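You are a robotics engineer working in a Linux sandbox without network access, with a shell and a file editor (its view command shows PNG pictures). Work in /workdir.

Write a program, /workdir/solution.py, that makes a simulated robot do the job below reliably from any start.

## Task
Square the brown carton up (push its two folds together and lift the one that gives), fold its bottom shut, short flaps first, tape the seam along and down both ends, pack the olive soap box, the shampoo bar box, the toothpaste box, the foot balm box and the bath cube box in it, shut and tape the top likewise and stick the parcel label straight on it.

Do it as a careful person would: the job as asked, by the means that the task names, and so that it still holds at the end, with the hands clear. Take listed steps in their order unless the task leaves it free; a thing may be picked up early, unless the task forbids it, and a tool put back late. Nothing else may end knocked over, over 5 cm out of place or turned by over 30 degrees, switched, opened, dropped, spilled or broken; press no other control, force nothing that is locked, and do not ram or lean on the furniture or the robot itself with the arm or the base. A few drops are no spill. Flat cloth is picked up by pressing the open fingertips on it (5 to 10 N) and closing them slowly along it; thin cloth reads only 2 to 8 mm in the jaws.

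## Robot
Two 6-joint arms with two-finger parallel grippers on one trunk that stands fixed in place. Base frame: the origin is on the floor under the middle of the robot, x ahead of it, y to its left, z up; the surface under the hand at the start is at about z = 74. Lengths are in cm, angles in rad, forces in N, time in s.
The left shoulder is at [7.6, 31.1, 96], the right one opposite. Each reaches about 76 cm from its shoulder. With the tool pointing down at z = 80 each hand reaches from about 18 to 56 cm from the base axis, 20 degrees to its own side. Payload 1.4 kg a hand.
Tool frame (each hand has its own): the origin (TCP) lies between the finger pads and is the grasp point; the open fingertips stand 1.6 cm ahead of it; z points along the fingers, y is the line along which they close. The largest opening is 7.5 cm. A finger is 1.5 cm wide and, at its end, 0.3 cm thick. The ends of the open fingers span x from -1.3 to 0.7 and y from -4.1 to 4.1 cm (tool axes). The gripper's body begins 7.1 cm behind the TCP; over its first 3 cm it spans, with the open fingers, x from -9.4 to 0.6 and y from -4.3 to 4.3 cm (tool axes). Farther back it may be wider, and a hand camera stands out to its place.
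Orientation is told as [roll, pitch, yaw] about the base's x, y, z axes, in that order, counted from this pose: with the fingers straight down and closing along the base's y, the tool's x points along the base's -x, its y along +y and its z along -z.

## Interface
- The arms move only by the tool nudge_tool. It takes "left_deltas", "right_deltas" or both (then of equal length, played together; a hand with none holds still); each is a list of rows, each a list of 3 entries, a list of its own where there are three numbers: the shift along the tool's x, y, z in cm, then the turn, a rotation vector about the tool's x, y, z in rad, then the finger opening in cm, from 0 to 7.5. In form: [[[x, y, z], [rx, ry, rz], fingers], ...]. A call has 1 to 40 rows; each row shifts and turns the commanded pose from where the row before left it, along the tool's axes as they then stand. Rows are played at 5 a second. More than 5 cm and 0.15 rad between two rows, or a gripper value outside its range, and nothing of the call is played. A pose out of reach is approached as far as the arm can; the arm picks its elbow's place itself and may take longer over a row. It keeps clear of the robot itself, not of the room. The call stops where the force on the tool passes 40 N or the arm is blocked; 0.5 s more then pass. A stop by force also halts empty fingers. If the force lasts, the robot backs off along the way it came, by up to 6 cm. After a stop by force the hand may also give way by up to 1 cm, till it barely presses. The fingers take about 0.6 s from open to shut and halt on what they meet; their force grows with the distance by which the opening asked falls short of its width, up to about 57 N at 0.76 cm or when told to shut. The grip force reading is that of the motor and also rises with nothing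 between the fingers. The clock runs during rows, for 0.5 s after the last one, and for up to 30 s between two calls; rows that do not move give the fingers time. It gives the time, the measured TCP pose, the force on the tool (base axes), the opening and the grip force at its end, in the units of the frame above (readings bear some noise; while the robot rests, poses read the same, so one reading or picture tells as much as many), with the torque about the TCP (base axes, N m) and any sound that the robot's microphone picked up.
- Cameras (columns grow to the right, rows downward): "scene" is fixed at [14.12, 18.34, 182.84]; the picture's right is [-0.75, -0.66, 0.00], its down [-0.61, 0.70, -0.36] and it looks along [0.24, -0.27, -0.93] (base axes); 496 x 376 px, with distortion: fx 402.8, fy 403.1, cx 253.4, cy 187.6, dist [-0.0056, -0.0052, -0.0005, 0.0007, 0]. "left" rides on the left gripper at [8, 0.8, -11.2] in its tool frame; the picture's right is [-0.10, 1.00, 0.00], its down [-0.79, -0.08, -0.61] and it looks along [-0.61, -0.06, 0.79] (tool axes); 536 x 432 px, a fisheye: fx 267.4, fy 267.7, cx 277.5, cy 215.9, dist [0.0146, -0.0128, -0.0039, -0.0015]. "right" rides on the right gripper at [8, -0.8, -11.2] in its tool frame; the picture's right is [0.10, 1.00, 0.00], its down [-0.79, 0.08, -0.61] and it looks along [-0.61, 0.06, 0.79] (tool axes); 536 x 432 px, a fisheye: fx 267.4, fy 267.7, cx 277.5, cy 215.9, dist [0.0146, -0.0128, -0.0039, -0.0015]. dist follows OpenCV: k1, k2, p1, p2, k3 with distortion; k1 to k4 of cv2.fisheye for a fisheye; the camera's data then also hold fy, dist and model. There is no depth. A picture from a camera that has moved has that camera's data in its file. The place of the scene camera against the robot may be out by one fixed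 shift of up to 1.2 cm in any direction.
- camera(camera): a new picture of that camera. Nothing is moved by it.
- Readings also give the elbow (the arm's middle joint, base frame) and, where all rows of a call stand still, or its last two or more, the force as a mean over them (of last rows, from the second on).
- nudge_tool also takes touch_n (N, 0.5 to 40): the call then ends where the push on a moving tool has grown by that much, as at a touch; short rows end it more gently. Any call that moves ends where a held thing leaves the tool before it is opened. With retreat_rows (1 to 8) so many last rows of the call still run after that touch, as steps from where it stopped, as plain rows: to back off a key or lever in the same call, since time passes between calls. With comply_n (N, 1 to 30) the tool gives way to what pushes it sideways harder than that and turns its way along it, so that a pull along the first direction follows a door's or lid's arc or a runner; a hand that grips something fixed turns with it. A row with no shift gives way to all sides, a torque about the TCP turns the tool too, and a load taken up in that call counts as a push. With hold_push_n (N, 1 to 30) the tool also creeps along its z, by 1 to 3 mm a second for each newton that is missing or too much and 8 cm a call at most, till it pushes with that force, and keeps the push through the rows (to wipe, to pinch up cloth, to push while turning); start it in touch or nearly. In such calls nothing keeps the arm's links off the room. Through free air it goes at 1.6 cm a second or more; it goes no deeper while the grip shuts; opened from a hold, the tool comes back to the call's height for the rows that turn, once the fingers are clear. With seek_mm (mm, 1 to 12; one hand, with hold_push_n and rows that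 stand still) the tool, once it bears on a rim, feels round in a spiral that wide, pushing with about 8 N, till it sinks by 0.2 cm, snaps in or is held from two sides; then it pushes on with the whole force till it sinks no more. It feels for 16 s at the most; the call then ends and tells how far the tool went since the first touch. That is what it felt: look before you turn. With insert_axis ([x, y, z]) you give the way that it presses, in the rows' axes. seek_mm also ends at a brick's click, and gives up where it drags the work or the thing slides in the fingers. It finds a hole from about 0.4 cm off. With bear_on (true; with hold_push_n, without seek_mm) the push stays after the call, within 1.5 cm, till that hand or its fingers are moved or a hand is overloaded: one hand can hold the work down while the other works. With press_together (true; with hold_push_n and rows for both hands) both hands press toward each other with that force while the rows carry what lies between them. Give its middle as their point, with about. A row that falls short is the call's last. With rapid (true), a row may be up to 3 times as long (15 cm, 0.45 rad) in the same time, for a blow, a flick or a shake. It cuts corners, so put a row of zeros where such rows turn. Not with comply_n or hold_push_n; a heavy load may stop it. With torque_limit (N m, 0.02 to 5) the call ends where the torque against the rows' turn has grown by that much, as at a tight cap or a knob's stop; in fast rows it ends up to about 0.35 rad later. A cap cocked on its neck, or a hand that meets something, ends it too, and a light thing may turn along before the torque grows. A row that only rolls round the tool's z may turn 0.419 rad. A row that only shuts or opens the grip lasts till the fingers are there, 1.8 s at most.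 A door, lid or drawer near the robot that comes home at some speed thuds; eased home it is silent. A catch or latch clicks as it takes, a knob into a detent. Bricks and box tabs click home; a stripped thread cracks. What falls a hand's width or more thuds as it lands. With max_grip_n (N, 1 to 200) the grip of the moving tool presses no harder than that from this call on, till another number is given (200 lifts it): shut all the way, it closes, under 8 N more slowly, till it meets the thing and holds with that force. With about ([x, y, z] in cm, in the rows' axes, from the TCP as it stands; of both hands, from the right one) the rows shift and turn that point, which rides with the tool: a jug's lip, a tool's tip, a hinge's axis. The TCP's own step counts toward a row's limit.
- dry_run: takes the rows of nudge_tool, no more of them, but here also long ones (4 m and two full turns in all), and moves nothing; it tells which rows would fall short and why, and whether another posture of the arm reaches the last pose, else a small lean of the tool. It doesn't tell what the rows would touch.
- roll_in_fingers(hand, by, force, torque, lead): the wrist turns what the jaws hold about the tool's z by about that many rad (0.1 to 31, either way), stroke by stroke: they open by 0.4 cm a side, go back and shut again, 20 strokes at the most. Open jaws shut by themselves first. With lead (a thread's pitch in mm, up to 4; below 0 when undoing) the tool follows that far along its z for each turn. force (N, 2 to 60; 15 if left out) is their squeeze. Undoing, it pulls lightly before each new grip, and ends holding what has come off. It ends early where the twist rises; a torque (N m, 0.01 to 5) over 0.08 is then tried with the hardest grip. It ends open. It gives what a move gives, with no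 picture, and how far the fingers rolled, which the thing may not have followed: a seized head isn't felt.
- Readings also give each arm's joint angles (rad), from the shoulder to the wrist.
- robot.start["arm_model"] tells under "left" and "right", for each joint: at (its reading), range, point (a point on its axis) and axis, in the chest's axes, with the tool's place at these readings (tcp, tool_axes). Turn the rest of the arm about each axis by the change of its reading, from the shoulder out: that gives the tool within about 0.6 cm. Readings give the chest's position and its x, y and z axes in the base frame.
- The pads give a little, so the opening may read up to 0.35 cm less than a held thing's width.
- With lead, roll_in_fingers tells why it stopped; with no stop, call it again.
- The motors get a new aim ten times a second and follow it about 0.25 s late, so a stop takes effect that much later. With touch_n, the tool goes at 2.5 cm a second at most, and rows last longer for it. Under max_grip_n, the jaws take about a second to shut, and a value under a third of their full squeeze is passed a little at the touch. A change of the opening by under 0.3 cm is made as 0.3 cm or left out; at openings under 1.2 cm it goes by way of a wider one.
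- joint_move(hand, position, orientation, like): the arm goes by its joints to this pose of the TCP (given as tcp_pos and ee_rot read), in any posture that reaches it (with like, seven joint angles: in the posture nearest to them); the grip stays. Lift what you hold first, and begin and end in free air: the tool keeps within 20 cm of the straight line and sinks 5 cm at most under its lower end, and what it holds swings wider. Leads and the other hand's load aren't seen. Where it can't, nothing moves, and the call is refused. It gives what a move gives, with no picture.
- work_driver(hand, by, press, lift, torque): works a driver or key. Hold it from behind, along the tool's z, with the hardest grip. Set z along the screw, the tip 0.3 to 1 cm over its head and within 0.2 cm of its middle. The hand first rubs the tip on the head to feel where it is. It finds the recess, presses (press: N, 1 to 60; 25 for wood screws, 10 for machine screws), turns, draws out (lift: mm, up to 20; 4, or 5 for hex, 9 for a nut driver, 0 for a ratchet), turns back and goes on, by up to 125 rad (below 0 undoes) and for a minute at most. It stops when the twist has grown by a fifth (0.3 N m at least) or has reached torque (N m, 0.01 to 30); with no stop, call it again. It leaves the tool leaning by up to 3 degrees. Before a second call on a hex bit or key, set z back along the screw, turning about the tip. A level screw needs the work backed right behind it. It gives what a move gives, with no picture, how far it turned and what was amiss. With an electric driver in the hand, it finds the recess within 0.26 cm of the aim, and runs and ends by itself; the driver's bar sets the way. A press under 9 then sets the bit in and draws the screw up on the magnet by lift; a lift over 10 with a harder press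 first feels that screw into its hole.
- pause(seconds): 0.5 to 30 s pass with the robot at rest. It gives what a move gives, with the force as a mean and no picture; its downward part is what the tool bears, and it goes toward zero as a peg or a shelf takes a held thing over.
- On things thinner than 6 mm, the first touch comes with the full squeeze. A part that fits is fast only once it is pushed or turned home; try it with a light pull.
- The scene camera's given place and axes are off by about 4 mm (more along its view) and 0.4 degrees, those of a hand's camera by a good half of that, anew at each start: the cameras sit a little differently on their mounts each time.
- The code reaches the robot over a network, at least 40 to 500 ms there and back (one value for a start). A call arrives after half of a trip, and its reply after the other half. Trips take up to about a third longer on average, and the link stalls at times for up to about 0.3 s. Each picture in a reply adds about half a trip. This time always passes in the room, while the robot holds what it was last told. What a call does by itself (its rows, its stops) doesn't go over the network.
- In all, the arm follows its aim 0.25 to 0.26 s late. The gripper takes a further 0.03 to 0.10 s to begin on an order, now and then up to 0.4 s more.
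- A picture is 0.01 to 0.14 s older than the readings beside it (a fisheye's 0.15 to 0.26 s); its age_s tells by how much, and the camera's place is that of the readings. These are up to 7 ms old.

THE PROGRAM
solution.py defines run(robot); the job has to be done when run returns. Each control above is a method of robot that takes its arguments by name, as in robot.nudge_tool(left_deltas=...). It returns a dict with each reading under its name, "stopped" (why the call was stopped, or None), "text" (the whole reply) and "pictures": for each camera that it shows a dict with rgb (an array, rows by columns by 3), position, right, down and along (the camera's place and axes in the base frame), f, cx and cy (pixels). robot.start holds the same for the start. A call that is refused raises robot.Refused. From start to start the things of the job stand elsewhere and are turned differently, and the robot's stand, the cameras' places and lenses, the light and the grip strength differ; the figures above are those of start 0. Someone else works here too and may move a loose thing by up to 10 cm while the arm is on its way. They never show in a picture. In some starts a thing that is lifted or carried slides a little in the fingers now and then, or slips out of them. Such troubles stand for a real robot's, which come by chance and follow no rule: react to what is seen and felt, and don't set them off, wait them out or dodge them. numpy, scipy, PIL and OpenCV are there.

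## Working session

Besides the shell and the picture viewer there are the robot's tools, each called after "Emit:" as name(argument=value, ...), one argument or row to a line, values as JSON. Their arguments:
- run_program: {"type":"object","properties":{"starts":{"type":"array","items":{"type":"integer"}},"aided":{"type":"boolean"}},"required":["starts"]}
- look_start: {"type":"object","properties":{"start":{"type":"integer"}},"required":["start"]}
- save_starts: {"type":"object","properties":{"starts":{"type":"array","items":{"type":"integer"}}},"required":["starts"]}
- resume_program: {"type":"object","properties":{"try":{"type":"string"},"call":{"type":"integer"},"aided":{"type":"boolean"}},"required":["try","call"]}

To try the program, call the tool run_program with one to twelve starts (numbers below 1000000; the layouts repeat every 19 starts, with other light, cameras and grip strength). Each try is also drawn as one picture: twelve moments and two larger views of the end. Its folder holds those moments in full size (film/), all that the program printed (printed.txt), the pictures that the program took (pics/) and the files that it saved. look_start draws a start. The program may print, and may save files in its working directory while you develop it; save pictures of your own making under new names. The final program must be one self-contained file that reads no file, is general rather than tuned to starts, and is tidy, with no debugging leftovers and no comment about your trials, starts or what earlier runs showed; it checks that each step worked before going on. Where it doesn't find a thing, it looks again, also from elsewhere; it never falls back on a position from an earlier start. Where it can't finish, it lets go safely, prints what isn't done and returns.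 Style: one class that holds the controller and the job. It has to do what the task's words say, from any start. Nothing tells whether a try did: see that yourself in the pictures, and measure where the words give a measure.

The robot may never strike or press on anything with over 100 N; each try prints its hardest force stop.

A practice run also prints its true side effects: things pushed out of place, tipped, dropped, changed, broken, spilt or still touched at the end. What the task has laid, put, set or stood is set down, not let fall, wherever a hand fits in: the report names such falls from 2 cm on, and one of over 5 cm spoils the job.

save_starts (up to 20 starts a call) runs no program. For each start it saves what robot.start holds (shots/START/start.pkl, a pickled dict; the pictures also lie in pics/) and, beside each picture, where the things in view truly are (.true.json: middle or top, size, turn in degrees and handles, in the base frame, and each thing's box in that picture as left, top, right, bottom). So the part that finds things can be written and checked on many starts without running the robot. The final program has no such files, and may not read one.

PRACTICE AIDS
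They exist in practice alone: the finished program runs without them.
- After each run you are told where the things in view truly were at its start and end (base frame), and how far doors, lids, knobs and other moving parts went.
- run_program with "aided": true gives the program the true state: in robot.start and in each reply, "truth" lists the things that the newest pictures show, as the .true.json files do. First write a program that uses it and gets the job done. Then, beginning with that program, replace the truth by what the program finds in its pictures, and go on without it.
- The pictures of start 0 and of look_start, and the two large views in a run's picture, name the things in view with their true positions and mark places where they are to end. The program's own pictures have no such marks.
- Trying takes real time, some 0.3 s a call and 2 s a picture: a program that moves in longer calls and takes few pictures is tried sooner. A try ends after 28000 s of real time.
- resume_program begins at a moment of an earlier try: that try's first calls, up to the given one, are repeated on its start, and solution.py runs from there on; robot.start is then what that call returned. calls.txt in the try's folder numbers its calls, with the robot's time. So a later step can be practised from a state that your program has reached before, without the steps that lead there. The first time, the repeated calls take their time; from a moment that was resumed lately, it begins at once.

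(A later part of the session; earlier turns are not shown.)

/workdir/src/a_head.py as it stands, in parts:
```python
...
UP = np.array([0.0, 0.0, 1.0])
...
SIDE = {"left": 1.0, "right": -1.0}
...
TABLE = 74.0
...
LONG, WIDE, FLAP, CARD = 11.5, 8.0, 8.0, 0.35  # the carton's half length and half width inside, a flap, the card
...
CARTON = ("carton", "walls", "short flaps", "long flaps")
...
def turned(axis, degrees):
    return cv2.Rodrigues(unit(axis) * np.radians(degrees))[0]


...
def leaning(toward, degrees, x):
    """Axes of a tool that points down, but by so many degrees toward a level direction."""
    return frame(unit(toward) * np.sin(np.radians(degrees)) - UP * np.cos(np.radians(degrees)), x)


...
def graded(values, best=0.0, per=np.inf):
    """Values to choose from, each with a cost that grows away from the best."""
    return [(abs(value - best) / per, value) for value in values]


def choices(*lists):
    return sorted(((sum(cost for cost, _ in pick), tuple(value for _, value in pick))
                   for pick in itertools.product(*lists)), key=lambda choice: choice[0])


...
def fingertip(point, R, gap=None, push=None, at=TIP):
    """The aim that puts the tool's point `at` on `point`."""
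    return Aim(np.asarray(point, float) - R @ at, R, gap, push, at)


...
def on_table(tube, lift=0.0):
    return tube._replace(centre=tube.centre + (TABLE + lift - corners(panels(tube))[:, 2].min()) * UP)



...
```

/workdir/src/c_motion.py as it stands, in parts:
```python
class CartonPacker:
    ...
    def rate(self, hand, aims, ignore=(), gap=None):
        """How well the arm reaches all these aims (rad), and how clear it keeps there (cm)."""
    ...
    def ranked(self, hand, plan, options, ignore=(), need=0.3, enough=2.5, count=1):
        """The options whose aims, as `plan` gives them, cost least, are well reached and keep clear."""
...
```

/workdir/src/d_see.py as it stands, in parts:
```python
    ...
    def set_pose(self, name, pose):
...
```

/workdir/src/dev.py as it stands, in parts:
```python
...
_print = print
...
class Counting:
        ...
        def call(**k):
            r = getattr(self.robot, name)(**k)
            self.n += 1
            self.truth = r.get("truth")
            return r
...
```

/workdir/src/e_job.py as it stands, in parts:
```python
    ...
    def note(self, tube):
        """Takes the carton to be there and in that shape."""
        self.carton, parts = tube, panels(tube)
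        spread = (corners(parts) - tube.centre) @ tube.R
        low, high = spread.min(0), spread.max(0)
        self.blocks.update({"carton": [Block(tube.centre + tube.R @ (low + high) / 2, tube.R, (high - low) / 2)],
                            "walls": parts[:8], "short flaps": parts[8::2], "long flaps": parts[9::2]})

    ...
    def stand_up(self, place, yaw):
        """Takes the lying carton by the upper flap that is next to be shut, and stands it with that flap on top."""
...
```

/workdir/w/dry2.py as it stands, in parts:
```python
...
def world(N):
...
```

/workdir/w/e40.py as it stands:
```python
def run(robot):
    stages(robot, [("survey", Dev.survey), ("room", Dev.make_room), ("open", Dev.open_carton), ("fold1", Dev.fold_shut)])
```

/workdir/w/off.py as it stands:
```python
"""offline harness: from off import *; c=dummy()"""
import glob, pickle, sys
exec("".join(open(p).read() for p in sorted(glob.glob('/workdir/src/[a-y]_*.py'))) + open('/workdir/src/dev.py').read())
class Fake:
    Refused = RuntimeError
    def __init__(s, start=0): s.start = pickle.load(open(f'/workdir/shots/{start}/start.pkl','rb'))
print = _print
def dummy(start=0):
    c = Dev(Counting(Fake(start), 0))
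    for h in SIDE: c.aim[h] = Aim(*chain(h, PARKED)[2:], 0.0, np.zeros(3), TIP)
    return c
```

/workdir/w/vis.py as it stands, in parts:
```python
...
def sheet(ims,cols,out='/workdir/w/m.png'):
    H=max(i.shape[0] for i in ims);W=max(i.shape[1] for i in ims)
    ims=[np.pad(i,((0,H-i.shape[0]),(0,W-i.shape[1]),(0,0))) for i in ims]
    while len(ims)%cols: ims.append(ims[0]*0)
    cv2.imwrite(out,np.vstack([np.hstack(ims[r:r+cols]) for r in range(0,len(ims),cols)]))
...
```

Emit:
run_program(
  starts=[190,191,192,193,194,195],
  aided=true,
)

```text
start 190: the program ran to its end; ended at 178 s after 74 calls; force stops 0; side effects: none; picture: runs/073_start190/film.png
truly, at the start (base frame, cm): brown carton middle [43.1, -16.4, 74.2], turned -109.0 degrees; olive soap box middle [33.4, 25.3, 75.5], turned 24.0 degrees; brown carton inside top [38.8, -14.9, 82.3], turned -109.0 degrees; shampoo bar box middle [60.9, 8.6, 75.5], turned 154.0 degrees; toothpaste box middle [61.5, 20.3, 75.5], turned -130.0 degrees; foot balm box middle [49.1, 17.6, 75.8], turned 49.0 degrees; bath cube box middle [47.0, 30.0, 75.6], turned -52.0 degrees; parcel label middle [63.9, -34.3, 81.5], turned -98.0 degrees; brown carton left bottom flap middle [35.9, -10.2, 74.8], turned to 0.0 degrees (shut 90.0, open 0.0); brown carton front bottom flap middle [34.4, -13.4, 74.2], turned to 0.0 degrees (shut 90.0, open 0.0); brown carton left wall middle [44.2, -13.0, 74.8], turned to 2.0 degrees (shut 90.0, open 0.0); brown carton back bottom flap middle [29.3, -28.6, 75.1], turned to 0.0 degrees (shut 90.0, open 0.0); brown carton back wall middle [37.9, -31.5, 75.1], turned to 178.0 degrees (shut 90.0, open 0.0); brown carton right bottom flap middle [28.5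, -32.0, 74.5], turned to -0.0 degrees (shut 90.0, open 0.0); brown carton left top flap middle [52.5, -15.9, 74.8], turned to 0.0 degrees (shut 90.0, open 0.0); brown carton right wall middle [36.8, -34.9, 74.5], turned to 2.0 degrees (shut 90.0, open 0.0)
truly, at the end (base frame, cm): olive soap box middle [33.4, 25.3, 75.5], turned 24.0 degrees; brown carton inside top [38.8, -14.9, 82.3], turned -109.0 degrees; shampoo bar box middle [60.9, 8.6, 75.5], turned 154.0 degrees; toothpaste box middle [61.5, 20.3, 75.5], turned -130.0 degrees; foot balm box middle [52.9, 21.9, 75.8], turned 46.0 degrees; bath cube box middle [47.0, 30.0, 75.6], turned -52.0 degrees; parcel label middle [63.9, -34.3, 81.5], turned -98.0 degrees; brown carton right bottom flap middle [28.5, -32.0, 74.5], turned to -0.0 degrees (shut 90.0, open 0.0)
truly, parts that move: brown carton left bottom flap turns from 90 (shut) to 0 (open) degrees: 0 at the start, 0 to 0 on the way, 0 at the end; brown carton front bottom flap turns from 90 (shut) to 0 (open) degrees: 0 at the start, 0 to 0 on the way, 0 at the end; brown carton left wall turns from 90 (shut) to 0 (open) degrees: 2 at the start, 2 to 2 on the way, 2 at the end; brown carton back bottom flap turns from 90 (shut) to 0 (open) degrees: 0 at the start, 0 to 0 on the way, 0 at the end; brown carton back wall turns from 90 (shut) to 0 (open) degrees: 178 at the start, 178 to 178 on the way, 178 at the end; brown carton right bottom flap turns from 90 (shut) to 0 (open) degrees: -0 at the start, -0 to -0 on the way, -0 at the end; brown carton left top flap turns from 90 (shut) to 0 (open) degrees: 0 at the start, 0 to 0 on the way, 0 at the end; brown carton right wall turns from 90 (shut) to 0 (open) degrees: 2 at the start, 2 to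 2 on the way, 2 at the end
trouble room 45 the foot balm box is not in the fingers
trouble room 63 the toothpaste box was not in sight of the hand
trouble room 74 the toothpaste box was not in sight of the hand

start 191: the program ran to its end; ended at 218 s after 97 calls; force stops 0; side effects: none; picture: runs/073_start191/film.png
truly, at the start (base frame, cm): brown carton middle [27.8, -8.3, 74.2], turned -92.0 degrees; olive soap box middle [52.7, 16.8, 75.5], turned -159.0 degrees; brown carton inside top [23.3, -8.2, 82.3], turned -92.0 degrees; shampoo bar box middle [22.2, 17.4, 75.5], turned -127.0 degrees; toothpaste box middle [42.9, 14.0, 75.5], turned 101.0 degrees; foot balm box middle [53.2, -6.2, 75.8], turned -11.0 degrees; bath cube box middle [49.7, 33.6, 75.6], turned -122.0 degrees; parcel label middle [58.7, -36.7, 81.5], turned -84.0 degrees; brown carton back top flap middle [36.5, -24.6, 75.1], turned to 0.0 degrees (shut 90.0, open 0.0); brown carton front top flap middle [36.9, -8.6, 74.2], turned to 0.0 degrees (shut 90.0, open 0.0); brown carton back wall middle [27.4, -24.3, 75.1], turned to 178.0 degrees (shut 90.0, open 0.0); brown carton left top flap middle [36.6, -5.1, 74.8], turned to 0.0 degrees (shut 90.0, open 0.0); brown carton left wall middle [27.9, -4.8, 74.8], turned to 2.0 degrees (shut 90.0, open 0.0); brown carton back bottom flap middle [18.2, -24.1, 75.1], turned to 0.0 degrees (shut 90.0, open 0.0); brown carton front bottom flap middle [18.7, -8.1, 74.2], turned to 0.0 degrees (shut 90.0, open 0.0); brown carton left bottom flap middle [19.1, -4.6, 74.8], turned to 0.0 degrees (shut 90.0, open 0.0)
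truly, at the end (base frame, cm): olive soap box middle [56.1, 48.2, 75.5], turned -158.0 degrees; brown carton inside top [35.2, -0.7, 82.3], turned -92.0 degrees; shampoo bar box middle [44.6, 45.1, 75.5], turned -156.0 degrees; toothpaste box middle [37.7, 24.4, 75.5], turned 171.0 degrees; foot balm box middle [55.4, 21.1, 75.8], turned -10.0 degrees; bath cube box middle [49.7, 33.6, 75.6], turned -122.0 degrees; parcel label middle [58.7, -36.7, 81.5], turned -84.0 degrees; blue tape gun middle [35.9, -44.4, 76.9], turned 22.0 degrees
truly, parts that move: brown carton back top flap turns from 90 (shut) to 0 (open) degrees: 0 at the start, 0 to 0 on the way, 0 at the end; brown carton front top flap turns from 90 (shut) to 0 (open) degrees: 0 at the start, 0 to 0 on the way, 0 at the end; brown carton back wall turns from 90 (shut) to 0 (open) degrees: 178 at the start, 83.1 to 178 on the way, 138.1 at the end; brown carton left top flap turns from 90 (shut) to 0 (open) degrees: 0 at the start, -0.1 to 0 on the way, -0.1 at the end; brown carton left wall turns from 90 (shut) to 0 (open) degrees: 2 at the start, 2 to 96.9 on the way, 41.9 at the end; brown carton back bottom flap turns from 90 (shut) to 0 (open) degrees: 0 at the start, 0 to 0 on the way, -0 at the end; brown carton front bottom flap turns from 90 (shut) to 0 (open) degrees: 0 at the start, 0 to 0.1 on the way, 0.1 at the end; brown carton left bottom flap turns from 90 (shut) to 0 (open) degrees: 0 at the start, 0 to 0 on the way, -0 at the end
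trouble open 95 there is no way to stand the carton up
trouble open 96 there is no way to stand the carton up
trouble open 97 there is no way to stand the carton up

start 192: the program ran to its end; ended at 316 s after 121 calls; force stops 0; side effects: none; picture: runs/073_start192/film.png
truly, at the start (base frame, cm): olive soap box middle [35.2, 26.6, 75.5], turned -101.0 degrees; brown carton inside top [39.5, 3.0, 82.3], turned -90.0 degrees; shampoo bar box middle [44.3, 42.5, 75.5], turned -156.0 degrees; toothpaste box middle [50.1, 30.3, 75.5], turned -177.0 degrees; foot balm box middle [47.8, 18.9, 75.8], turned -34.0 degrees; bath cube box middle [61.0, 40.5, 75.6], turned 54.0 degrees; parcel label middle [66.0, -25.0, 81.5], turned -90.0 degrees; brown carton front bottom flap middle [34.9, 3.0, 74.2], turned to 0.0 degrees (shut 90.0, open 0.0); brown carton left bottom flap middle [35.3, 6.5, 74.8], turned to 0.0 degrees (shut 90.0, open 0.0); brown carton back bottom flap middle [34.9, -13.0, 75.1], turned to 0.0 degrees (shut 90.0, open 0.0); brown carton left wall middle [44.0, 6.5, 74.8], turned to 2.0 degrees (shut 90.0, open 0.0); brown carton back wall middle [44.0, -13.0, 75.1], turned to 178.0 degrees (shut 90.0, open 0.0); brown carton left top flap middle [52.7, 6.5, 74.8], turned to 0.0 degrees (shut 90.0, open 0.0); brown carton front top flap middle [53.1, 3.0, 74.2], turned to 0.0 degrees (shut 90.0, open 0.0); brown carton back top flap middle [53.1, -13.0, 75.1], turned to 0.0 degrees (shut 90.0, open 0.0)
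truly, at the end (base frame, cm): brown carton middle [44.8, 2.8, 74.2], turned -88.0 degrees; olive soap box middle [35.2, 26.6, 75.5], turned -101.0 degrees; brown carton inside top [40.3, 2.7, 82.3], turned -88.0 degrees; shampoo bar box middle [44.3, 42.5, 75.5], turned -156.0 degrees; toothpaste box middle [50.1, 30.3, 75.5], turned -177.0 degrees; foot balm box middle [36.2, 52.2, 75.8], turned -57.0 degrees; bath cube box middle [61.0, 40.5, 75.6], turned 54.0 degrees; parcel label middle [66.0, -25.0, 81.5], turned -90.0 degrees
truly, parts that move: brown carton front bottom flap turns from 90 (shut) to 0 (open) degrees: 0 at the start, 0 to 0 on the way, 0 at the end; brown carton left bottom flap turns from 90 (shut) to 0 (open) degrees: 0 at the start, 0 to 0 on the way, 0 at the end; brown carton back bottom flap turns from 90 (shut) to 0 (open) degrees: 0 at the start, 0 to 0.7 on the way, 0.7 at the end; brown carton left wall turns from 90 (shut) to 0 (open) degrees: 2 at the start, 2 to 97.8 on the way, 24.6 at the end; brown carton back wall turns from 90 (shut) to 0 (open) degrees: 178 at the start, 82.2 to 178 on the way, 155.4 at the end; brown carton left top flap turns from 90 (shut) to 0 (open) degrees: 0 at the start, 0 to 0 on the way, 0 at the end; brown carton front top flap turns from 90 (shut) to 0 (open) degrees: 0 at the start, 0 to 0 on the way, 0 at the end; brown carton back top flap turns from 90 (shut) to 0 (open) degrees: 0 at the start, 0 to 0 on the way, 0 at the end
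trouble open 119 there is no way to stand the carton up
trouble open 120 there is no way to stand the carton up
trouble open 121 there is no way to stand the carton up

start 193: the program ran to its end; ended at 197 s after 79 calls; force stops 0; side effects: none; picture: runs/073_start193/film.png
truly, at the start (base frame, cm): brown carton middle [28.8, -5.6, 74.2], turned -66.0 degrees; olive soap box middle [28.3, 23.9, 75.5], turned -98.0 degrees; brown carton inside top [24.8, -7.4, 82.3], turned -66.0 degrees; shampoo bar box middle [32.6, 46.3, 75.5], turned -104.0 degrees; toothpaste box middle [53.8, 0.1, 75.5], turned 0.0 degrees; foot balm box middle [49.9, 40.3, 75.8], turned 21.0 degrees; bath cube box middle [48.4, 17.4, 75.6], turned -114.0 degrees; parcel label middle [59.5, -30.9, 81.5], turned -114.0 degrees; brown carton left wall middle [27.4, -2.4, 74.8], turned to 2.0 degrees (shut 90.0, open 0.0); brown carton front top flap middle [37.2, -1.9, 74.2], turned to 0.0 degrees (shut 90.0, open 0.0); brown carton left top flap middle [35.4, 1.1, 74.8], turned to 0.0 degrees (shut 90.0, open 0.0); brown carton back wall middle [35.3, -20.2, 75.1], turned to 178.0 degrees (shut 90.0, open 0.0); brown carton front bottom flap middle [20.5, -9.3, 74.2], turned to 0.0 degrees (shut 90.0, open 0.0); brown carton left bottom flap middle [19.4, -6.0, 74.8], turned to 0.0 degrees (shut 90.0, open 0.0); brown carton back top flap middle [43.7, -16.5, 75.1], turned to 0.0 degrees (shut 90.0, open 0.0); brown carton back bottom flap middle [27.0, -23.9, 75.1], turned to 0.0 degrees (shut 90.0, open 0.0)
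truly, at the end (base frame, cm): olive soap box middle [28.3, 23.9, 75.5], turned -98.0 degrees; brown carton inside top [35.3, -2.0, 82.3], turned -91.0 degrees; shampoo bar box middle [32.6, 46.3, 75.5], turned -104.0 degrees; toothpaste box middle [48.6, 47.8, 75.5], turned 24.0 degrees; foot balm box middle [49.9, 40.3, 75.8], turned 21.0 degrees; bath cube box middle [50.3, 26.6, 75.6], turned -4.0 degrees; parcel label middle [59.5, -30.9, 81.5], turned -114.0 degrees; blue tape gun middle [36.2, -48.5, 76.9], turned 22.0 degrees
truly, parts that move: brown carton left wall turns from 90 (shut) to 0 (open) degrees: 2 at the start, 2 to 98.2 on the way, 43.3 at the end; brown carton front top flap turns from 90 (shut) to 0 (open) degrees: 0 at the start, 0 to 0 on the way, 0 at the end; brown carton left top flap turns from 90 (shut) to 0 (open) degrees: 0 at the start, 0 to 0 on the way, 0 at the end; brown carton back wall turns from 90 (shut) to 0 (open) degrees: 178 at the start, 81.8 to 178 on the way, 136.7 at the end; brown carton front bottom flap turns from 90 (shut) to 0 (open) degrees: 0 at the start, 0 to 0.1 on the way, 0.1 at the end; brown carton left bottom flap turns from 90 (shut) to 0 (open) degrees: 0 at the start, 0 to 0 on the way, 0 at the end; brown carton back top flap turns from 90 (shut) to 0 (open) degrees: 0 at the start, 0 to 0 on the way, 0 at the end; brown carton back bottom flap turns from 90 (shut) to 0 (open) degrees: 0 at the start, 0 to 0 on the way, 0 at the end
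trouble room 53 the flat was not in sight of the hand
trouble open 77 there is no way to stand the carton up
trouble open 78 there is no way to stand the carton up
trouble open 79 there is no way to stand the carton up

start 194: the program ran to its end; ended at 176 s after 73 calls; force stops 0; side effects: none; picture: runs/073_start194/film.png
truly, at the start (base frame, cm): brown carton middle [34.8, -8.5, 74.2], turned -82.0 degrees; olive soap box middle [30.2, 10.1, 75.5], turned 96.0 degrees; brown carton inside top [30.4, -9.2, 82.3], turned -82.0 degrees; shampoo bar box middle [34.7, 20.8, 75.5], turned -177.0 degrees; toothpaste box middle [57.1, 4.9, 75.5], turned -29.0 degrees; foot balm box middle [36.3, 31.1, 75.8], turned 107.0 degrees; bath cube box middle [63.8, 17.8, 75.6], turned -143.0 degrees; parcel label middle [61.6, -34.8, 81.5], turned -91.0 degrees; brown carton left bottom flap middle [25.7, -6.3, 74.8], turned to 0.0 degrees (shut 90.0, open 0.0); brown carton front bottom flap middle [25.8, -9.9, 74.2], turned to 0.0 degrees (shut 90.0, open 0.0); brown carton left wall middle [34.3, -5.1, 74.8], turned to 2.0 degrees (shut 90.0, open 0.0); brown carton back bottom flap middle [28.1, -25.7, 75.1], turned to 0.0 degrees (shut 90.0, open 0.0); brown carton back wall middle [37.2, -24.3, 75.1], turned to 178.0 degrees (shut 90.0, open 0.0); brown carton left top flap middle [43.0, -3.8, 74.8], turned to 0.0 degrees (shut 90.0, open 0.0); brown carton front top flap middle [43.9, -7.2, 74.2], turned to 0.0 degrees (shut 90.0, open 0.0); brown carton back top flap middle [46.2, -23.0, 75.1], turned to 0.0 degrees (shut 90.0, open 0.0)
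truly, at the end (base frame, cm): olive soap box middle [49.1, 36.6, 75.5], turned -171.0 degrees; brown carton inside top [30.4, -9.2, 82.3], turned -82.0 degrees; shampoo bar box middle [34.7, 20.8, 75.5], turned -177.0 degrees; toothpaste box middle [51.1, 24.7, 75.5], turned -5.0 degrees; foot balm box middle [36.3, 31.1, 75.8], turned 107.0 degrees; bath cube box middle [63.8, 17.8, 75.6], turned -143.0 degrees; parcel label middle [61.6, -34.8, 81.5], turned -91.0 degrees; brown carton right bottom flap middle [29.0, -29.1, 74.5], turned to -0.0 degrees (shut 90.0, open 0.0)
truly, parts that move: brown carton left bottom flap turns from 90 (shut) to 0 (open) degrees: 0 at the start, 0 to 0 on the way, 0 at the end; brown carton front bottom flap turns from 90 (shut) to 0 (open) degrees: 0 at the start, 0 to 0 on the way, 0 at the end; brown carton left wall turns from 90 (shut) to 0 (open) degrees: 2 at the start, 2 to 2 on the way, 2 at the end; brown carton back bottom flap turns from 90 (shut) to 0 (open) degrees: 0 at the start, 0 to 0 on the way, 0 at the end; brown carton back wall turns from 90 (shut) to 0 (open) degrees: 178 at the start, 178 to 178 on the way, 178 at the end; brown carton left top flap turns from 90 (shut) to 0 (open) degrees: 0 at the start, 0 to 0 on the way, 0 at the end; brown carton front top flap turns from 90 (shut) to 0 (open) degrees: 0 at the start, 0 to 0 on the way, 0 at the end; brown carton back top flap turns from 90 (shut) to 0 (open) degrees: 0 at the start, 0 to 0 on the way, 0 at the end
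trouble room 63 the bath cube box was not in sight of the hand
trouble room 68 the bath cube box was not in sight of the hand
trouble room 73 the bath cube box was not in sight of the hand

start 195: the program ran to its end; ended at 122 s after 43 calls; force stops 0; side effects: none; picture: runs/073_start195/film.png
truly, at the start (base frame, cm): brown carton middle [44.0, -12.0, 74.2], turned -90.0 degrees; olive soap box middle [44.8, 6.3, 75.5], turned -65.0 degrees; brown carton inside top [39.5, -12.0, 82.3], turned -90.0 degrees; shampoo bar box middle [37.7, 28.2, 75.5], turned -122.0 degrees; toothpaste box middle [54.5, 16.3, 75.5], turned 179.0 degrees; foot balm box middle [66.4, 9.1, 75.8], turned 12.0 degrees; bath cube box middle [59.9, 25.6, 75.6], turned 12.0 degrees; parcel label middle [72.4, -41.0, 81.5], turned -62.0 degrees; brown carton front bottom flap middle [34.9, -12.0, 74.2], turned to 0.0 degrees (shut 90.0, open 0.0); brown carton left bottom flap middle [35.3, -8.5, 74.8], turned to 0.0 degrees (shut 90.0, open 0.0); brown carton back bottom flap middle [34.9, -28.0, 75.1], turned to 0.0 degrees (shut 90.0, open 0.0); brown carton left wall middle [44.0, -8.5, 74.8], turned to 2.0 degrees (shut 90.0, open 0.0); brown carton back wall middle [44.0, -28.0, 75.1], turned to 178.0 degrees (shut 90.0, open 0.0); brown carton front top flap middle [53.1, -12.0, 74.2], turned to 0.0 degrees (shut 90.0, open 0.0); brown carton left top flap middle [52.7, -8.5, 74.8], turned to 0.0 degrees (shut 90.0, open 0.0); brown carton back top flap middle [53.1, -28.0, 75.1], turned to 0.0 degrees (shut 90.0, open 0.0)
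truly, at the end (base frame, cm): olive soap box middle [44.8, 6.3, 75.5], turned -65.0 degrees; brown carton inside top [39.5, -12.0, 82.3], turned -90.0 degrees; shampoo bar box middle [37.7, 28.2, 75.5], turned -122.0 degrees; toothpaste box middle [54.5, 16.3, 75.5], turned 179.0 degrees; foot balm box middle [66.4, 9.1, 75.8], turned 12.0 degrees; bath cube box middle [59.9, 25.6, 75.6], turned 12.0 degrees; parcel label middle [72.4, -41.0, 81.5], turned -62.0 degrees
truly, parts that move: brown carton front bottom flap turns from 90 (shut) to 0 (open) degrees: 0 at the start, 0 to 0 on the way, 0 at the end; brown carton left bottom flap turns from 90 (shut) to 0 (open) degrees: 0 at the start, 0 to 0 on the way, 0 at the end; brown carton back bottom flap turns from 90 (shut) to 0 (open) degrees: 0 at the start, 0 to 0 on the way, 0 at the end; brown carton left wall turns from 90 (shut) to 0 (open) degrees: 2 at the start, 2 to 2 on the way, 2 at the end; brown carton back wall turns from 90 (shut) to 0 (open) degrees: 178 at the start, 178 to 178 on the way, 178 at the end; brown carton front top flap turns from 90 (shut) to 0 (open) degrees: 0 at the start, 0 to 0 on the way, 0 at the end; brown carton left top flap turns from 90 (shut) to 0 (open) degrees: 0 at the start, 0 to 0 on the way, 0 at the end; brown carton back top flap turns from 90 (shut) to 0 (open) degrees: 0 at the start, 0 to 0 on the way, 0 at the end
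trouble room 33 the gun was not in sight of the hand
trouble room 38 the gun was not in sight of the hand
trouble room 43 the gun was not in sight of the hand
```

```bash
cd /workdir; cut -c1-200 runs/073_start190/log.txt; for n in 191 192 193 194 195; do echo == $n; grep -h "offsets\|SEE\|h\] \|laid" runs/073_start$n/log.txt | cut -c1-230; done
```

```text
   find[2s] leaflet 0.51/0.82 (76 -8 0) at (76.1 -8.0 0.3)
   find[2s] feeder 0.46/0.78 (63 -34 -8) err (-0.7 0.7 -0.0)
   find[2s] gun 0.45/0.94 (54 -58 92) at (54.2 -57.8 92.3)
   find[2s] flat 0.79/0.87 (39 -23 -109) err (-1.1 0.9 -0.4)
   find[2s] olive s 0.57/0.53 (33 24 21) err (-0.0 -1.3 -2.5)
   find[2s] shampoo 0.59/0.52 (59 6 160) err (-2.2 -2.6 5.7)
   find[2s] toothpa 0.79/0.74 (60 22 52) err (-1.0 1.5 2.4)
   find[2s] foot ba 0.55/0.99 (48 19 56) err (-0.8 1.3 6.8)
   find[2s] bath cu 0.61/0.50 (44 30 132) err (-2.6 -0.3 3.7)
   calibrate left (-0.9 1.7 -0.5 1.2 1.5 1.0) (0.89) 319
   calibrate left (-0.1 -0.2 0.1 -0.4 -0.3 0.8) (0.81) 376
   calibrate left (0.0 -0.0 0.0 0.2 -0.3 0.8) (0.81) 345
   calibrate left (0.2 0.1 0.3 0.2 0.6 -1.0) (0.85) 246
   calibrate left (-0.3 0.2 -0.2 -0.0 -0.1 0.2) (0.89) 464
   calibrate left (-0.4 0.1 -0.1 -0.1 -0.5 0.6) (0.84) 334
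   calibrate right (-0.2 -0.1 -0.2 0.7 -1.5 -2.2) (0.83) 520
   calibrate right (-0.2 -0.0 -0.1 -0.5 0.5 -0.4) (0.80) 373
   calibrate right (-0.2 -0.4 0.1 -0.4 -0.3 0.2) (0.97) 310
   calibrate right (0.4 0.1 -0.4 1.1 0.2 0.5) (0.76) 228
   calibrate right (-0.2 0.5 0.1 -0.3 0.6 -0.7) (0.88) 337
   calibrate right (-0.0 0.5 0.1 0.2 0.3 0.0) (0.78) 315
   offsets (-0.4 -0.0 0.8 0.8 -0.0 1.4 -0.2 -0.9 1.4 -1.5 0.2 2.1) scene (0.79 -0.82 0.24) misses (2.4 1.9 2.2 3.5 1.2 2.7 2.2 1.6 3.1 3.6 3.1 2.7)
   find[29s] feeder 0.46/0.79 (64 -34 -8) err (0.2 -0.0 0.2)
   find[29s] gun 0.46/0.92 (51 -57 17) at (50.8 -57.0 17.2)
   find[29s] flat 0.79/0.88 (40 -24 -109) at (40.3 -23.9 -109.2)
   find[29s] olive s 0.57/0.52 (34 23 22) err (0.6 -2.1 -2.4)
   find[31h] olive s 0.02/0.10 (45 67 -1) err (12.1 41.5 -24.6)
   find[33h] olive s 0.39/0.80 (32 26 24) err (-1.2 0.7 0.1)
   find[33s] shampoo 0.59/0.52 (59 5 160) err (-1.5 -3.3 6.0)
   find[35h] shampoo 0.00/0.00 (15 67 20) err (-46.2 58.4 -44.0)
   find[37h] shampoo 0.70/0.48 (56 12 143) err (-4.6 3.3 -10.7)
   find[39h] shampoo 0.53/0.66 (61 13 161) err (0.1 4.5 7.0)
   find[39s] toothpa 0.78/0.73 (61 21 53) err (-0.3 0.8 2.6)
   find[39s] foot ba 0.55/0.99 (49 18 56) err (-0.1 0.5 6.9)
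   find[39s] bath cu 0.61/0.51 (45 29 132) err (-1.9 -1.2 4.3)
   find[41h] bath cu 0.54/0.87 (45 31 128) err (-1.6 1.0 0.3)
== survey call 41 t=95
   cpu 28
   choose move the foot balm box [(np.float64(-0.09), 'left', ((1, -20, 0, 0), ((np.float64(46.0), np.float64(46.0), np.float64(75.5)), 0), 180))]
   find[43h] foot ba 0.71/0.68 (48 18 140) err (-0.6 0.1 0.5)
  T45 picked foot balm box wall=2  ([43.1, -16.4, 74.2], -109.0, 0) 
       l: e=(0.9 0.0 1.2) f=(0.7 -0.7 -4.4) g=0.0 
!! TROUBLE room 45 the foot balm box is not in the fingers | None | pick < put_aside < fetch < clear_site
   find[49s] olive s 0.57/0.53 (34 23 21) err (0.6 -2.2 -2.7)
   find[49s] olive s 0.57/0.52 (34 23 21) err (0.6 -2.1 -2.6)
   find[51h] olive s 0.39/0.39 (31 30 26) err (-2.9 4.3 2.4)
   find[53h] olive s 0.18/0.24 (34 27 91) err (0.5 2.1 67.1)
   find[55h] olive s 0.47/0.82 (33 25 24) err (-0.4 0.2 0.2)
   find[55s] shampoo 0.59/0.52 (59 5 160) err (-1.5 -3.3 6.1)
   find[55s] shampoo 0.59/0.53 (59 5 160) err (-1.5 -3.3 6.2)
   find[57h] shampoo 0.37/0.93 (61 9 64) err (0.3 0.5 -0.5)
   find[57s] toothpa 0.79/0.75 (61 21 53) err (-0.3 0.8 2.8)
   find[57s] foot ba 0.53/1.00 (53 23 54) err (-0.2 0.6 7.8)
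   find[57s] bath cu 0.62/0.49 (45 29 131) err (-2.1 -1.1 3.1)
   find[57s] bath cu 0.62/0.48 (45 29 131) err (-2.1 -1.1 3.0)
   find[59h] bath cu 0.53/0.87 (46 31 127) err (-0.8 0.6 -0.5)
   choose move the toothpaste box [(np.float64(-1.28), 'left', ((2, -50, -2.6, 0), ((np.float64(37.0), np.float64(40.0), np.float64(75.5)), 0), 0))]
   find[61h] toothpa 0.51/0.02 (75 10 -1) err (13.8 -10.0 -50.8)
   find[63s] toothpa 0.79/0.74 (61 21 53) err (-0.3 0.8 2.7)
!! TROUBLE room 63 the toothpaste box was not in sight of the hand | None | confirm < pick < put_aside < fetch
   find[64s] olive s 0.58/0.53 (34 23 22) err (0.6 -2.1 -2.3)
   find[64s] olive s 0.57/0.53 (34 23 22) err (0.6 -2.1 -2.4)
   find[66h] olive s 0.39/0.81 (32 26 24) err (-1.2 0.7 0.3)
   find[66s] shampoo 0.59/0.52 (59 5 160) err (-1.5 -3.4 6.0)
   find[66s] shampoo 0.59/0.50 (59 5 160) err (-1.5 -3.3 6.0)
   find[68h] shampoo 0.38/0.94 (61 9 63) err (0.4 0.4 -0.6)
   find[68s] toothpa 0.79/0.75 (61 21 53) err (-0.3 0.8 2.9)
   find[68s] foot ba 0.53/1.00 (53 23 54) err (-0.2 0.6 7.9)
   find[68s] bath cu 0.61/0.49 (45 29 131) err (-2.1 -1.1 3.1)
   find[68s] bath cu 0.62/0.48 (45 29 131) err (-2.1 -1.1 2.9)
   find[70h] bath cu 0.53/0.87 (46 31 127) err (-0.8 0.5 -0.9)
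   choose move the toothpaste box [(np.float64(-1.25), 'left', ((2, -50, -2.6, 0), ((np.float64(37.0), np.float64(40.0), np.float64(75.5)), 0), 0))]
   find[72h] toothpa 0.69/0.03 (77 10 -2) err (15.0 -10.2 -51.5)
   find[74s] toothpa 0.79/0.75 (61 21 53) err (-0.3 0.8 2.7)
!! TROUBLE room 74 the toothpaste box was not in sight of the hand | None | confirm < pick < put_aside < fetch
== 191
   offsets (-0.5 1.0 -0.9 3.3 0.5 -3.8 1.2 -2.0 2.3 -1.6 2.5 0.5) scene (0.06 -0.19 0.22) misses (2.7 2.1 2.4 2.1 1.4 2.8 1.7 2.8 2.8 2.1 3.2 2.6)
   find[31h] shampoo 0.49/0.91 (21 18 52) err (-1.0 0.3 -0.6)
   laid[38] shampoo (43 46 113) err (-1.6 0.9 -0.6)
   find[40h] toothpa 0.64/0.67 (42 14 101) err (-0.7 0.3 -0.2)
   laid[47] toothpa (37 25 171) err (-0.7 0.6 -0.2)
   find[49h] olive s 0.51/0.86 (52 18 21) err (-0.7 0.7 0.1)
   laid[56] olive s (55 49 21) err (-1.1 0.8 -0.8)
   find[58h] foot ba 0.62/0.99 (53 -6 170) err (-0.0 0.6 0.6)
   laid[65] foot ba (55 22 171) err (-0.4 0.9 0.7)
   SEE[95] (39.0 -6.8 80.0) yaw -92 sh 42 fl (-0 2 1 -2) agree 0.97/0.97 sup 0.95 | err (0.0 0.0) yaw 0.1 sh -0.0 true flaps (-0 2 1 -2) | exp (-0.1 1.6) -0 8
== 192
   offsets (0.8 0.2 -0.1 -1.4 1.0 -2.4 0.4 -0.3 -0.4 -0.1 0.3 -1.1) scene (0.26 0.24 0.07) misses (1.8 2.8 2.6 1.0 3.6 1.2 1.8 3.1 2.6 1.5 2.8 1.6)
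   find[31h] gun 0.53/0.63 (48 -39 11) err (0.8 0.1 0.6)
   laid[41] gun (44 -45 30) err (1.5 0.5 0.7)
   find[43h] foot ba 0.70/0.75 (48 19 58) err (0.5 -0.3 2.4)
   laid[50] foot ba (37 52 125) err (0.8 -0.2 2.4)
   SEE[65] (44.4 -2.3 81.4) yaw -89 sh 45 fl (1 2 -0 -10) agree 0.97/0.97 sup 0.97 | err (0.2 0.4) yaw 0.1 sh 0.0 true flaps (1 2 -0 -10) | exp (-0.1 0.4) -1 5
   SEE[74] (44.7 -2.9 80.8) yaw -89 sh 40 fl (2 3 -0 -10) agree 0.53/0.97 sup 0.96 | err (0.3 0.4) yaw 0.2 sh 0.0 true flaps (2 3 -0 -10) | exp (-1.7 -1.1) 11 5
   SEE[83] (44.8 -3.1 80.5) yaw -89 sh 36 fl (2 3 0 -10) agree 0.53/0.98 sup 0.97 | err (0.3 0.4) yaw 0.4 sh -0.0 true flaps (2 3 0 -10) | exp (-1.8 -0.9) 11 3
   SEE[92] (45.0 -3.4 80.1) yaw -88 sh 34 fl (2 3 1 -9) agree 0.51/0.97 sup 0.98 | err (0.4 0.4) yaw 0.7 sh 0.0 true flaps (2 3 1 -9) | exp (-1.9 -0.6) 10 3
   SEE[101] (45.1 -3.6 79.8) yaw -88 sh 32 fl (2 3 1 -9) agree 0.48/0.98 sup 0.98 | err (0.3 0.4) yaw 0.0 sh 0.0 true flaps (2 3 1 -9) | exp (-2.1 -0.4) 10 2
   SEE[110] (45.3 -3.7 79.5) yaw -88 sh 30 fl (2 3 1 -8) agree 0.46/0.97 sup 0.98 | err (0.3 0.3) yaw 0.3 sh -0.0 true flaps (2 3 1 -8) | exp (-2.2 -0.3) 10 2
   SEE[119] (45.3 -3.8 79.3) yaw -88 sh 29 fl (2 3 1 -8) agree 0.44/0.97 sup 0.98 | err (0.3 0.4) yaw 0.5 sh -0.0 true flaps (2 3 1 -8) | exp (-2.3 -0.2) 10 1
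== 193
   offsets (-0.5 3.0 -2.5 5.3 2.2 -2.7 0.7 -2.0 2.0 -1.9 1.3 1.7) scene (-1.48 0.18 0.80) misses (2.1 3.2 3.9 2.9 2.5 2.7 2.0 2.2 2.4 1.8 2.3 3.5)
   find[31h] bath cu 0.53/0.82 (48 18 67) err (-0.6 0.9 0.6)
   laid[38] bath cu (49 28 177) err (-1.3 1.4 1.3)
   find[40h] toothpa 0.75/0.98 (52 1 1) err (-1.5 1.0 1.2)
   laid[47] toothpa (46 49 25) err (-2.6 1.2 1.4)
   SEE[77] (39.2 -7.6 81.5) yaw -91 sh 44 fl (-0 1 0 -11) agree 0.97/0.97 sup 0.94 | err (0.0 0.0) yaw 0.2 sh 0.0 true flaps (-0 1 0 -11) | exp (0.1 1.3) 0 6
== 194
   offsets (-0.0 -0.8 0.2 1.6 1.2 3.2 -0.4 1.2 -0.8 2.0 -0.1 -1.7) scene (-1.29 -0.80 -0.75) misses (1.5 4.2 3.8 1.5 3.5 2.9 2.1 2.5 2.5 2.4 3.5 4.1)
   find[31h] gun 0.50/0.69 (48 -55 15) err (-1.0 -0.9 -0.9)
   laid[41] gun (48 -54 24) err (-0.3 -0.7 -1.0)
   find[43h] olive s 0.43/0.96 (30 9 95) err (-0.4 -0.6 -1.3)
   laid[50] olive s (49 37 -171) err (-0.1 0.4 0.2)
   find[52h] toothpa 0.76/0.80 (58 4 150) err (1.1 -0.6 -0.7)
   laid[59] toothpa (52 25 174) err (0.9 0.3 -1.2)
   find[61h] bath cu 0.50/0.53 (65 19 36) err (0.9 1.1 -0.5)
   find[66h] bath cu 0.50/0.52 (65 19 36) err (1.1 0.9 -1.4)
   find[71h] bath cu 0.50/0.53 (65 19 37) err (0.8 1.2 -0.4)
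== 195
   offsets (-0.5 -0.4 0.7 -0.6 -0.6 -1.1 -0.0 0.2 0.2 -0.9 -0.3 0.2) scene (0.06 -0.22 -0.37) misses (1.4 2.0 2.6 1.5 2.2 1.9 2.5 2.2 2.4 3.7 2.1 3.0)
   find[31h] gun 0.41/0.58 (48 -47 16) err (0.1 -0.1 0.5)
   find[36h] gun 0.41/0.59 (48 -47 17) err (0.1 -0.1 0.6)
   find[41h] gun 0.41/0.57 (48 -47 16) err (0.1 -0.2 0.2)
```

```bash
cd /workdir && grep -v "s\] " runs/073_start192/log.txt | sed -n '30,62p' | cut -c1-220; cat w/mont.py | head -20; python3 w/mont.py w/m.png 3 1 runs/073_start190/pics/029_scene.png runs/073_start190/pics/043_left.png runs/073_start190/pics/049_scene.png runs/073_start190/pics/061_left.png runs/073_start194/pics/061_left.png runs/073_start195/pics/031_right.png
```

```text
  T61 up wall=98  ([44.1, 3.2, 74.3], -89.0, 1) 
   SEE[65] (44.4 -2.3 81.4) yaw -89 sh 45 fl (1 2 -0 -10) agree 0.97/0.97 sup 0.97 | err (0.2 0.4) yaw 0.1 sh 0.0 true flaps (1 2 -0 -10) | exp (-0.1 0.4) -1 5
   choose stand the carton up [(np.float64(-1.27), 'left', (7, -45, 30, 1, 10.936373043636763)), (np.float64(-1.68), 'right', (7, 45, 30, 1, 10.936373043636763))]
  T68 gripped wall=37  ([44.3, 2.9, 74.2], -89.0, 0) 
       l: e=(-0.1 0.0 0.2) f=(2.4 -1.6 -1.6) g=0.0 
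  T69 turned wall=37  ([44.3, 2.9, 74.2], -89.0, 0) 
       l: e=(-0.1 0.1 0.2) f=(0.1 -0.5 -0.5) g=0.0 
  T70 down wall=37  ([44.3, 2.9, 74.2], -89.0, 0) 
       l: e=(-0.1 0.0 0.1) f=(0.2 -0.5 -0.3) g=0.0 
   SEE[74] (44.7 -2.9 80.8) yaw -89 sh 40 fl (2 3 -0 -10) agree 0.53/0.97 sup 0.96 | err (0.3 0.4) yaw 0.2 sh 0.0 true flaps (2 3 -0 -10) | exp (-1.7 -1.1) 11 5
   choose stand the carton up [(np.float64(-1.17), 'left', (7, -45, 30, 1, 10.772661989264591)), (np.float64(-2.04), 'right', (7, 45, 30, 1, 10.772661989264591))]
  T77 gripped wall=34  ([44.4, 2.9, 74.2], -89.0, 0) 
       l: e=(-0.1 -0.1 0.1) f=(0.4 -0.7 0.0) g=0.0 
  T78 turned wall=34  ([44.4, 2.9, 74.2], -89.0, 0) 
       l: e=(-0.1 -0.0 0.3) f=(0.1 -0.4 -0.6) g=0.0 
  T79 down wall=34  ([44.4, 2.9, 74.2], -89.0, 0) 
       l: e=(-0.1 -0.1 0.2) f=(0.1 -0.2 -0.3) g=0.0 
   SEE[83] (44.8 -3.1 80.5) yaw -89 sh 36 fl (2 3 0 -10) agree 0.53/0.98 sup 0.97 | err (0.3 0.4) yaw 0.4 sh -0.0 true flaps (2 3 0 -10) | exp (-1.8 -0.9) 11 3
   choose stand the carton up [(np.float64(-1.38), 'left', (7, -45, 30, 1, 10.57843784652087)), (np.float64(-2.33), 'right', (7, 45, 30, 1, 10.57843784652087))]
  T86 gripped wall=30  ([44.5, 2.9, 74.2], -89.0, 0) 
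       l: e=(-0.3 -0.2 0.1) f=(2.0 -1.4 -1.3) g=0.0 
  T87 turned wall=30  ([44.5, 2.9, 74.2], -89.0, 0) 
       l: e=(-0.2 -0.3 0.3) f=(-0.1 -0.1 -0.3) g=0.0 
  T88 down wall=30  ([44.5, 2.9, 74.2], -89.0, 0) 
       l: e=(-0.1 -0.1 0.1) f=(0.1 -0.2 -0.1) g=0.0 
   SEE[92] (45.0 -3.4 80.1) yaw -88 sh 34 fl (2 3 1 -9) agree 0.51/0.97 sup 0.98 | err (0.4 0.4) yaw 0.7 sh 0.0 true flaps (2 3 1 -9) | exp (-1.9 -0.6) 10 3
   choose stand the carton up [(np.float64(-1.57), 'left', (7, -45, 30, 1, 10.294172507576178)), (np.float64(-2.75), 'right', (3.5, 45, 30, 1, 10.294172507576178))]
  T95 gripped wall=28  ([44.6, 2.9, 74.2], -88.0, 0) 
       l: e=(-0.2 0.0 0.1) f=(2.6 -1.7 -1.4) g=0.0 
  T96 turned wall=28  ([44.6, 2.9, 74.2], -88.0, 0) 
       l: e=(-0.2 -0.1 0.3) f=(-0.2 -0.1 -0.4) g=0.0 
  T97 down wall=28  ([44.6, 2.9, 74.2], -88.0, 0) 
       l: e=(-0.2 -0.1 0.0) f=(-0.0 -0.2 0.0) g=0.0 
import glob, sys, cv2, numpy as np, glob, os
# usage: mont.py out cols scale files...
out, cols, sc = sys.argv[1], int(sys.argv[2]), float(sys.argv[3])
ims=[]
for f in sys.argv[4:]:
    crop=None
    if ':' in f:
        f,c=f.split(':'); crop=[int(v) for v in c.split(',')]
    im=cv2.imread(sorted(glob.glob(f))[0])
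    if crop: im=im[crop[1]:crop[3],crop[0]:crop[2]]
    g=float(os.environ.get('GAMMA',1))
    if g!=1: im=(255*(im/255.)**g).astype(np.uint8)
    im=cv2.resize(im,None,fx=sc,fy=sc,interpolation=cv2.INTER_CUBIC if sc>1 else cv2.INTER_AREA)
    cv2.putText(im,os.path.basename(f)[:-4],(3,14),0,0.5,(0,255,255),1)
    ims.append(im)
H=max(i.shape[0] for i in ims);W=max(i.shape[1] for i in ims)
ims=[np.pad(i,((0,H-i.shape[0]),(0,W-i.shape[1]),(0,0))) for i in ims]
while len(ims)%cols: ims.append(np.zeros_like(ims[0]))
cv2.imwrite(out,np.vstack([np.hstack(ims[r:r+cols]) for r in range(0,len(ims),cols)]))Traceback (most recent call last):
  File "/workdir/w/mont.py", line 9, in <module>
    im=cv2.imread(sorted(glob.glob(f))[0])
                  ~~~~~~~~~~~~~~~~~~~~^^^
IndexError: list index out of range
```

```bash
cd /workdir && ls runs/073_start190/pics | grep png | tr '\n' ' '; grep -c . runs/073_start190/calls.txt; sed -n '27,32p' runs/073_start190/calls.txt
```

```text
000_left.png 000_right.png 000_scene.png 002_scene.png 005_left.png 007_left.png 010_left.png 012_left.png 015_left.png 017_left.png 021_right.png 024_right.png 026_right.png 029_right.png 032_right.png 034_right.png 037_scene.png 040_left.png 042_left.png 045_left.png 047_left.png 050_left.png 052_left.png 055_left.png 063_scene.png 066_left.png 068_left.png 070_left.png 073_right.png 075_left.png 078_left.png 080_scene.png 081_scene.png 083_left.png 086_right.png 088_left.png 091_left.png 093_scene.png 74
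27 68.8 s camera
28 73.6 s nudge_tool
29 73.7 s camera
30 81.5 s nudge_tool
31 81.5 s camera
32 83.7 s nudge_tool
```

```bash
cd /workdir && cat >> w/vis.py <<'E'
def pic_of(run,call):
    """file of the picture taken at this call (run like '073_start190' or '73:190')"""
    d=glob.glob(f'/workdir/runs/{run}')[0]
    cams=[int(l.split()[0]) for l in open(d+'/calls.txt') if l.split()[-1]=='camera']
    files=sorted(glob.glob(d+'/pics/*.png'),key=lambda f:int(os.path.basename(f).split('_')[0]))
    files=[f for f in files if not os.path.basename(f).startswith('000')]
    return dict(zip(cams[::-1],files[::-1]))[call]
E
cat > w/see.py <<'E'
"""see.py cols scale run:call[:x0,y0,x1,y1] ... (run may be left out after the first)"""
from vis import *
ims=[]; run=None
for a in sys.argv[3:]:
    p=a.split(':')
    if '_' in p[0]: run=p.pop(0).replace('_','_start')
    im=cv2.imread(pic_of(run,int(p[0])))
    if len(p)>1: c=[int(v) for v in p[1].split(',')]; im=im[c[1]:c[3],c[0]:c[2]]
    sc=float(sys.argv[2]); im=cv2.resize(im,None,fx=sc,fy=sc,interpolation=cv2.INTER_CUBIC if sc>1 else cv2.INTER_AREA)
    cv2.putText(im,run[-3:]+':'+p[0],(3,14),0,0.5,(0,255,255),1); ims.append(im)
sheet(ims,int(sys.argv[1]))
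E
cd w; python3 see.py 3 1 073_190:29 43 49 61 073_194:61 073_195:31
```

```text
(no output)
```

View /workdir/w/m.png

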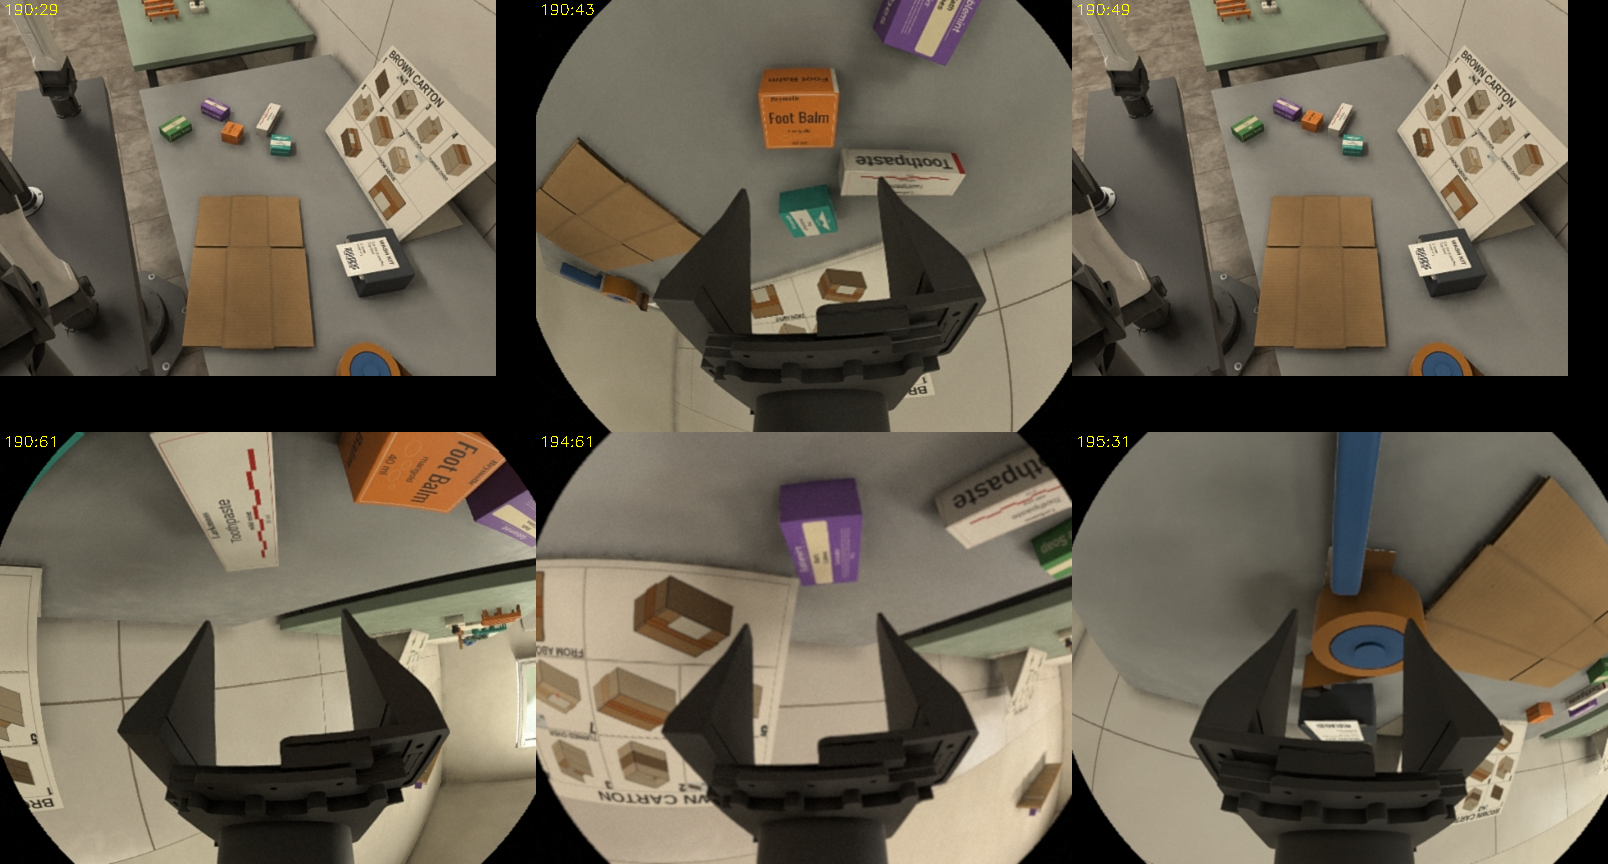

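```bash
cd /workdir/w && cat > s20.py <<'E'
from dry2 import *
c=world(0)
for k in list(c.blocks):
    if k!="robot": del c.blocks[k]
class Stop(Exception): pass
def standscore(tube,place):
    c.note(tube); res={}
    def choose(hands,plan,options,what,**rules):
        options=choices(graded((-9,-6,-3,0,3,6,9),0,30),graded(range(-60,61,15),0,150),graded((10,20),10,40),graded((1,-1)),graded(sorted({o[1][-1] for o in options}),0,200))
        for h in hands:
            f=c.ranked(h,plan,options,**rules); res[h]=f[0][:2] if f else None
        raise Stop
    c.choose=choose
    try: c.stand_up(place,-78)
    except Stop: pass
    return res
def popscore(pose):
    c.set_pose("flat",pose); flat=c.carton; u=flat.R[:,0]; v=np.cross(UP,u)
    fold={h:np.array([*(flat.centre-19.5*s*u)[:2],TABLE]) for h,s in SIDE.items()}
    L=[fingertip(fold["left"]-o*u+z*UP,leaning(u,l,-v),0.0,f*u) for o,z,l,f in((2.5,4,30,0),(0,0,30,27),(0,0,39,8))]
    R=[fingertip(fold["right"],leaning(-u,l,-v),0.0,-27*u) for l in (18,-12)]
    for a in (25,55,94):
        s=turned(v,-a)@u; R.append(fingertip(fold["right"]+(16.1*s@u-16.1)*u+(0.3+16.1*s[2])*UP,leaning(-u,18,-v),0.0,3*np.cross(s,v)-8*s))
    return [c.rate(h,A,(*CARTON,"table","arm")) for h,A in(("left",L),("right",R))]
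for x in eval(sys.argv[1]):
  for yaw in (-120,-105,-90,-75,-60):
    row=[]
    for y in (-18,-11,-4,3):
        p=popscore(np.array([x,y,yaw])); flat=c.carton
        t=on_table(flat._replace(centre=flat.centre+WIDE*(np.cos(np.radians(43))-1)*flat.R[:,0],shear=43.))
        r=standscore(t,np.array([x-1.,-4])); b=max((f+(h[0],) for h,f in r.items() if f),default=None,key=lambda f:f[0])
        row.append(f"pop{min(p[0][0],p[1][0]):5.2f} "+(f"{b[2]}{b[0]:5.1f} {str(b[1][:3]):14s}" if b else " "*21))
    _print(x,f"{yaw:4d}",*row,sep=" | ",flush=True)
E
export OMP_NUM_THREADS=1; (python3 s20.py "(39,)" > /tmp/a.txt &); python3 s20.py "(44,)" ; sleep 5; cat /tmp/a.txt
```

```text
Traceback (most recent call last):
  File "/workdir/w/s20.py", line 33, in <module>
    _print(x,f"{yaw:4d}",*row,sep=" | ",flush=True)
    ^^^^^^
NameError: name '_print' is not defined. Did you mean: 'print'?
Traceback (most recent call last):
  File "/workdir/w/s20.py", line 33, in <module>
    _print(x,f"{yaw:4d}",*row,sep=" | ",flush=True)
    ^^^^^^
NameError: name '_print' is not defined. Did you mean: 'print'?
```

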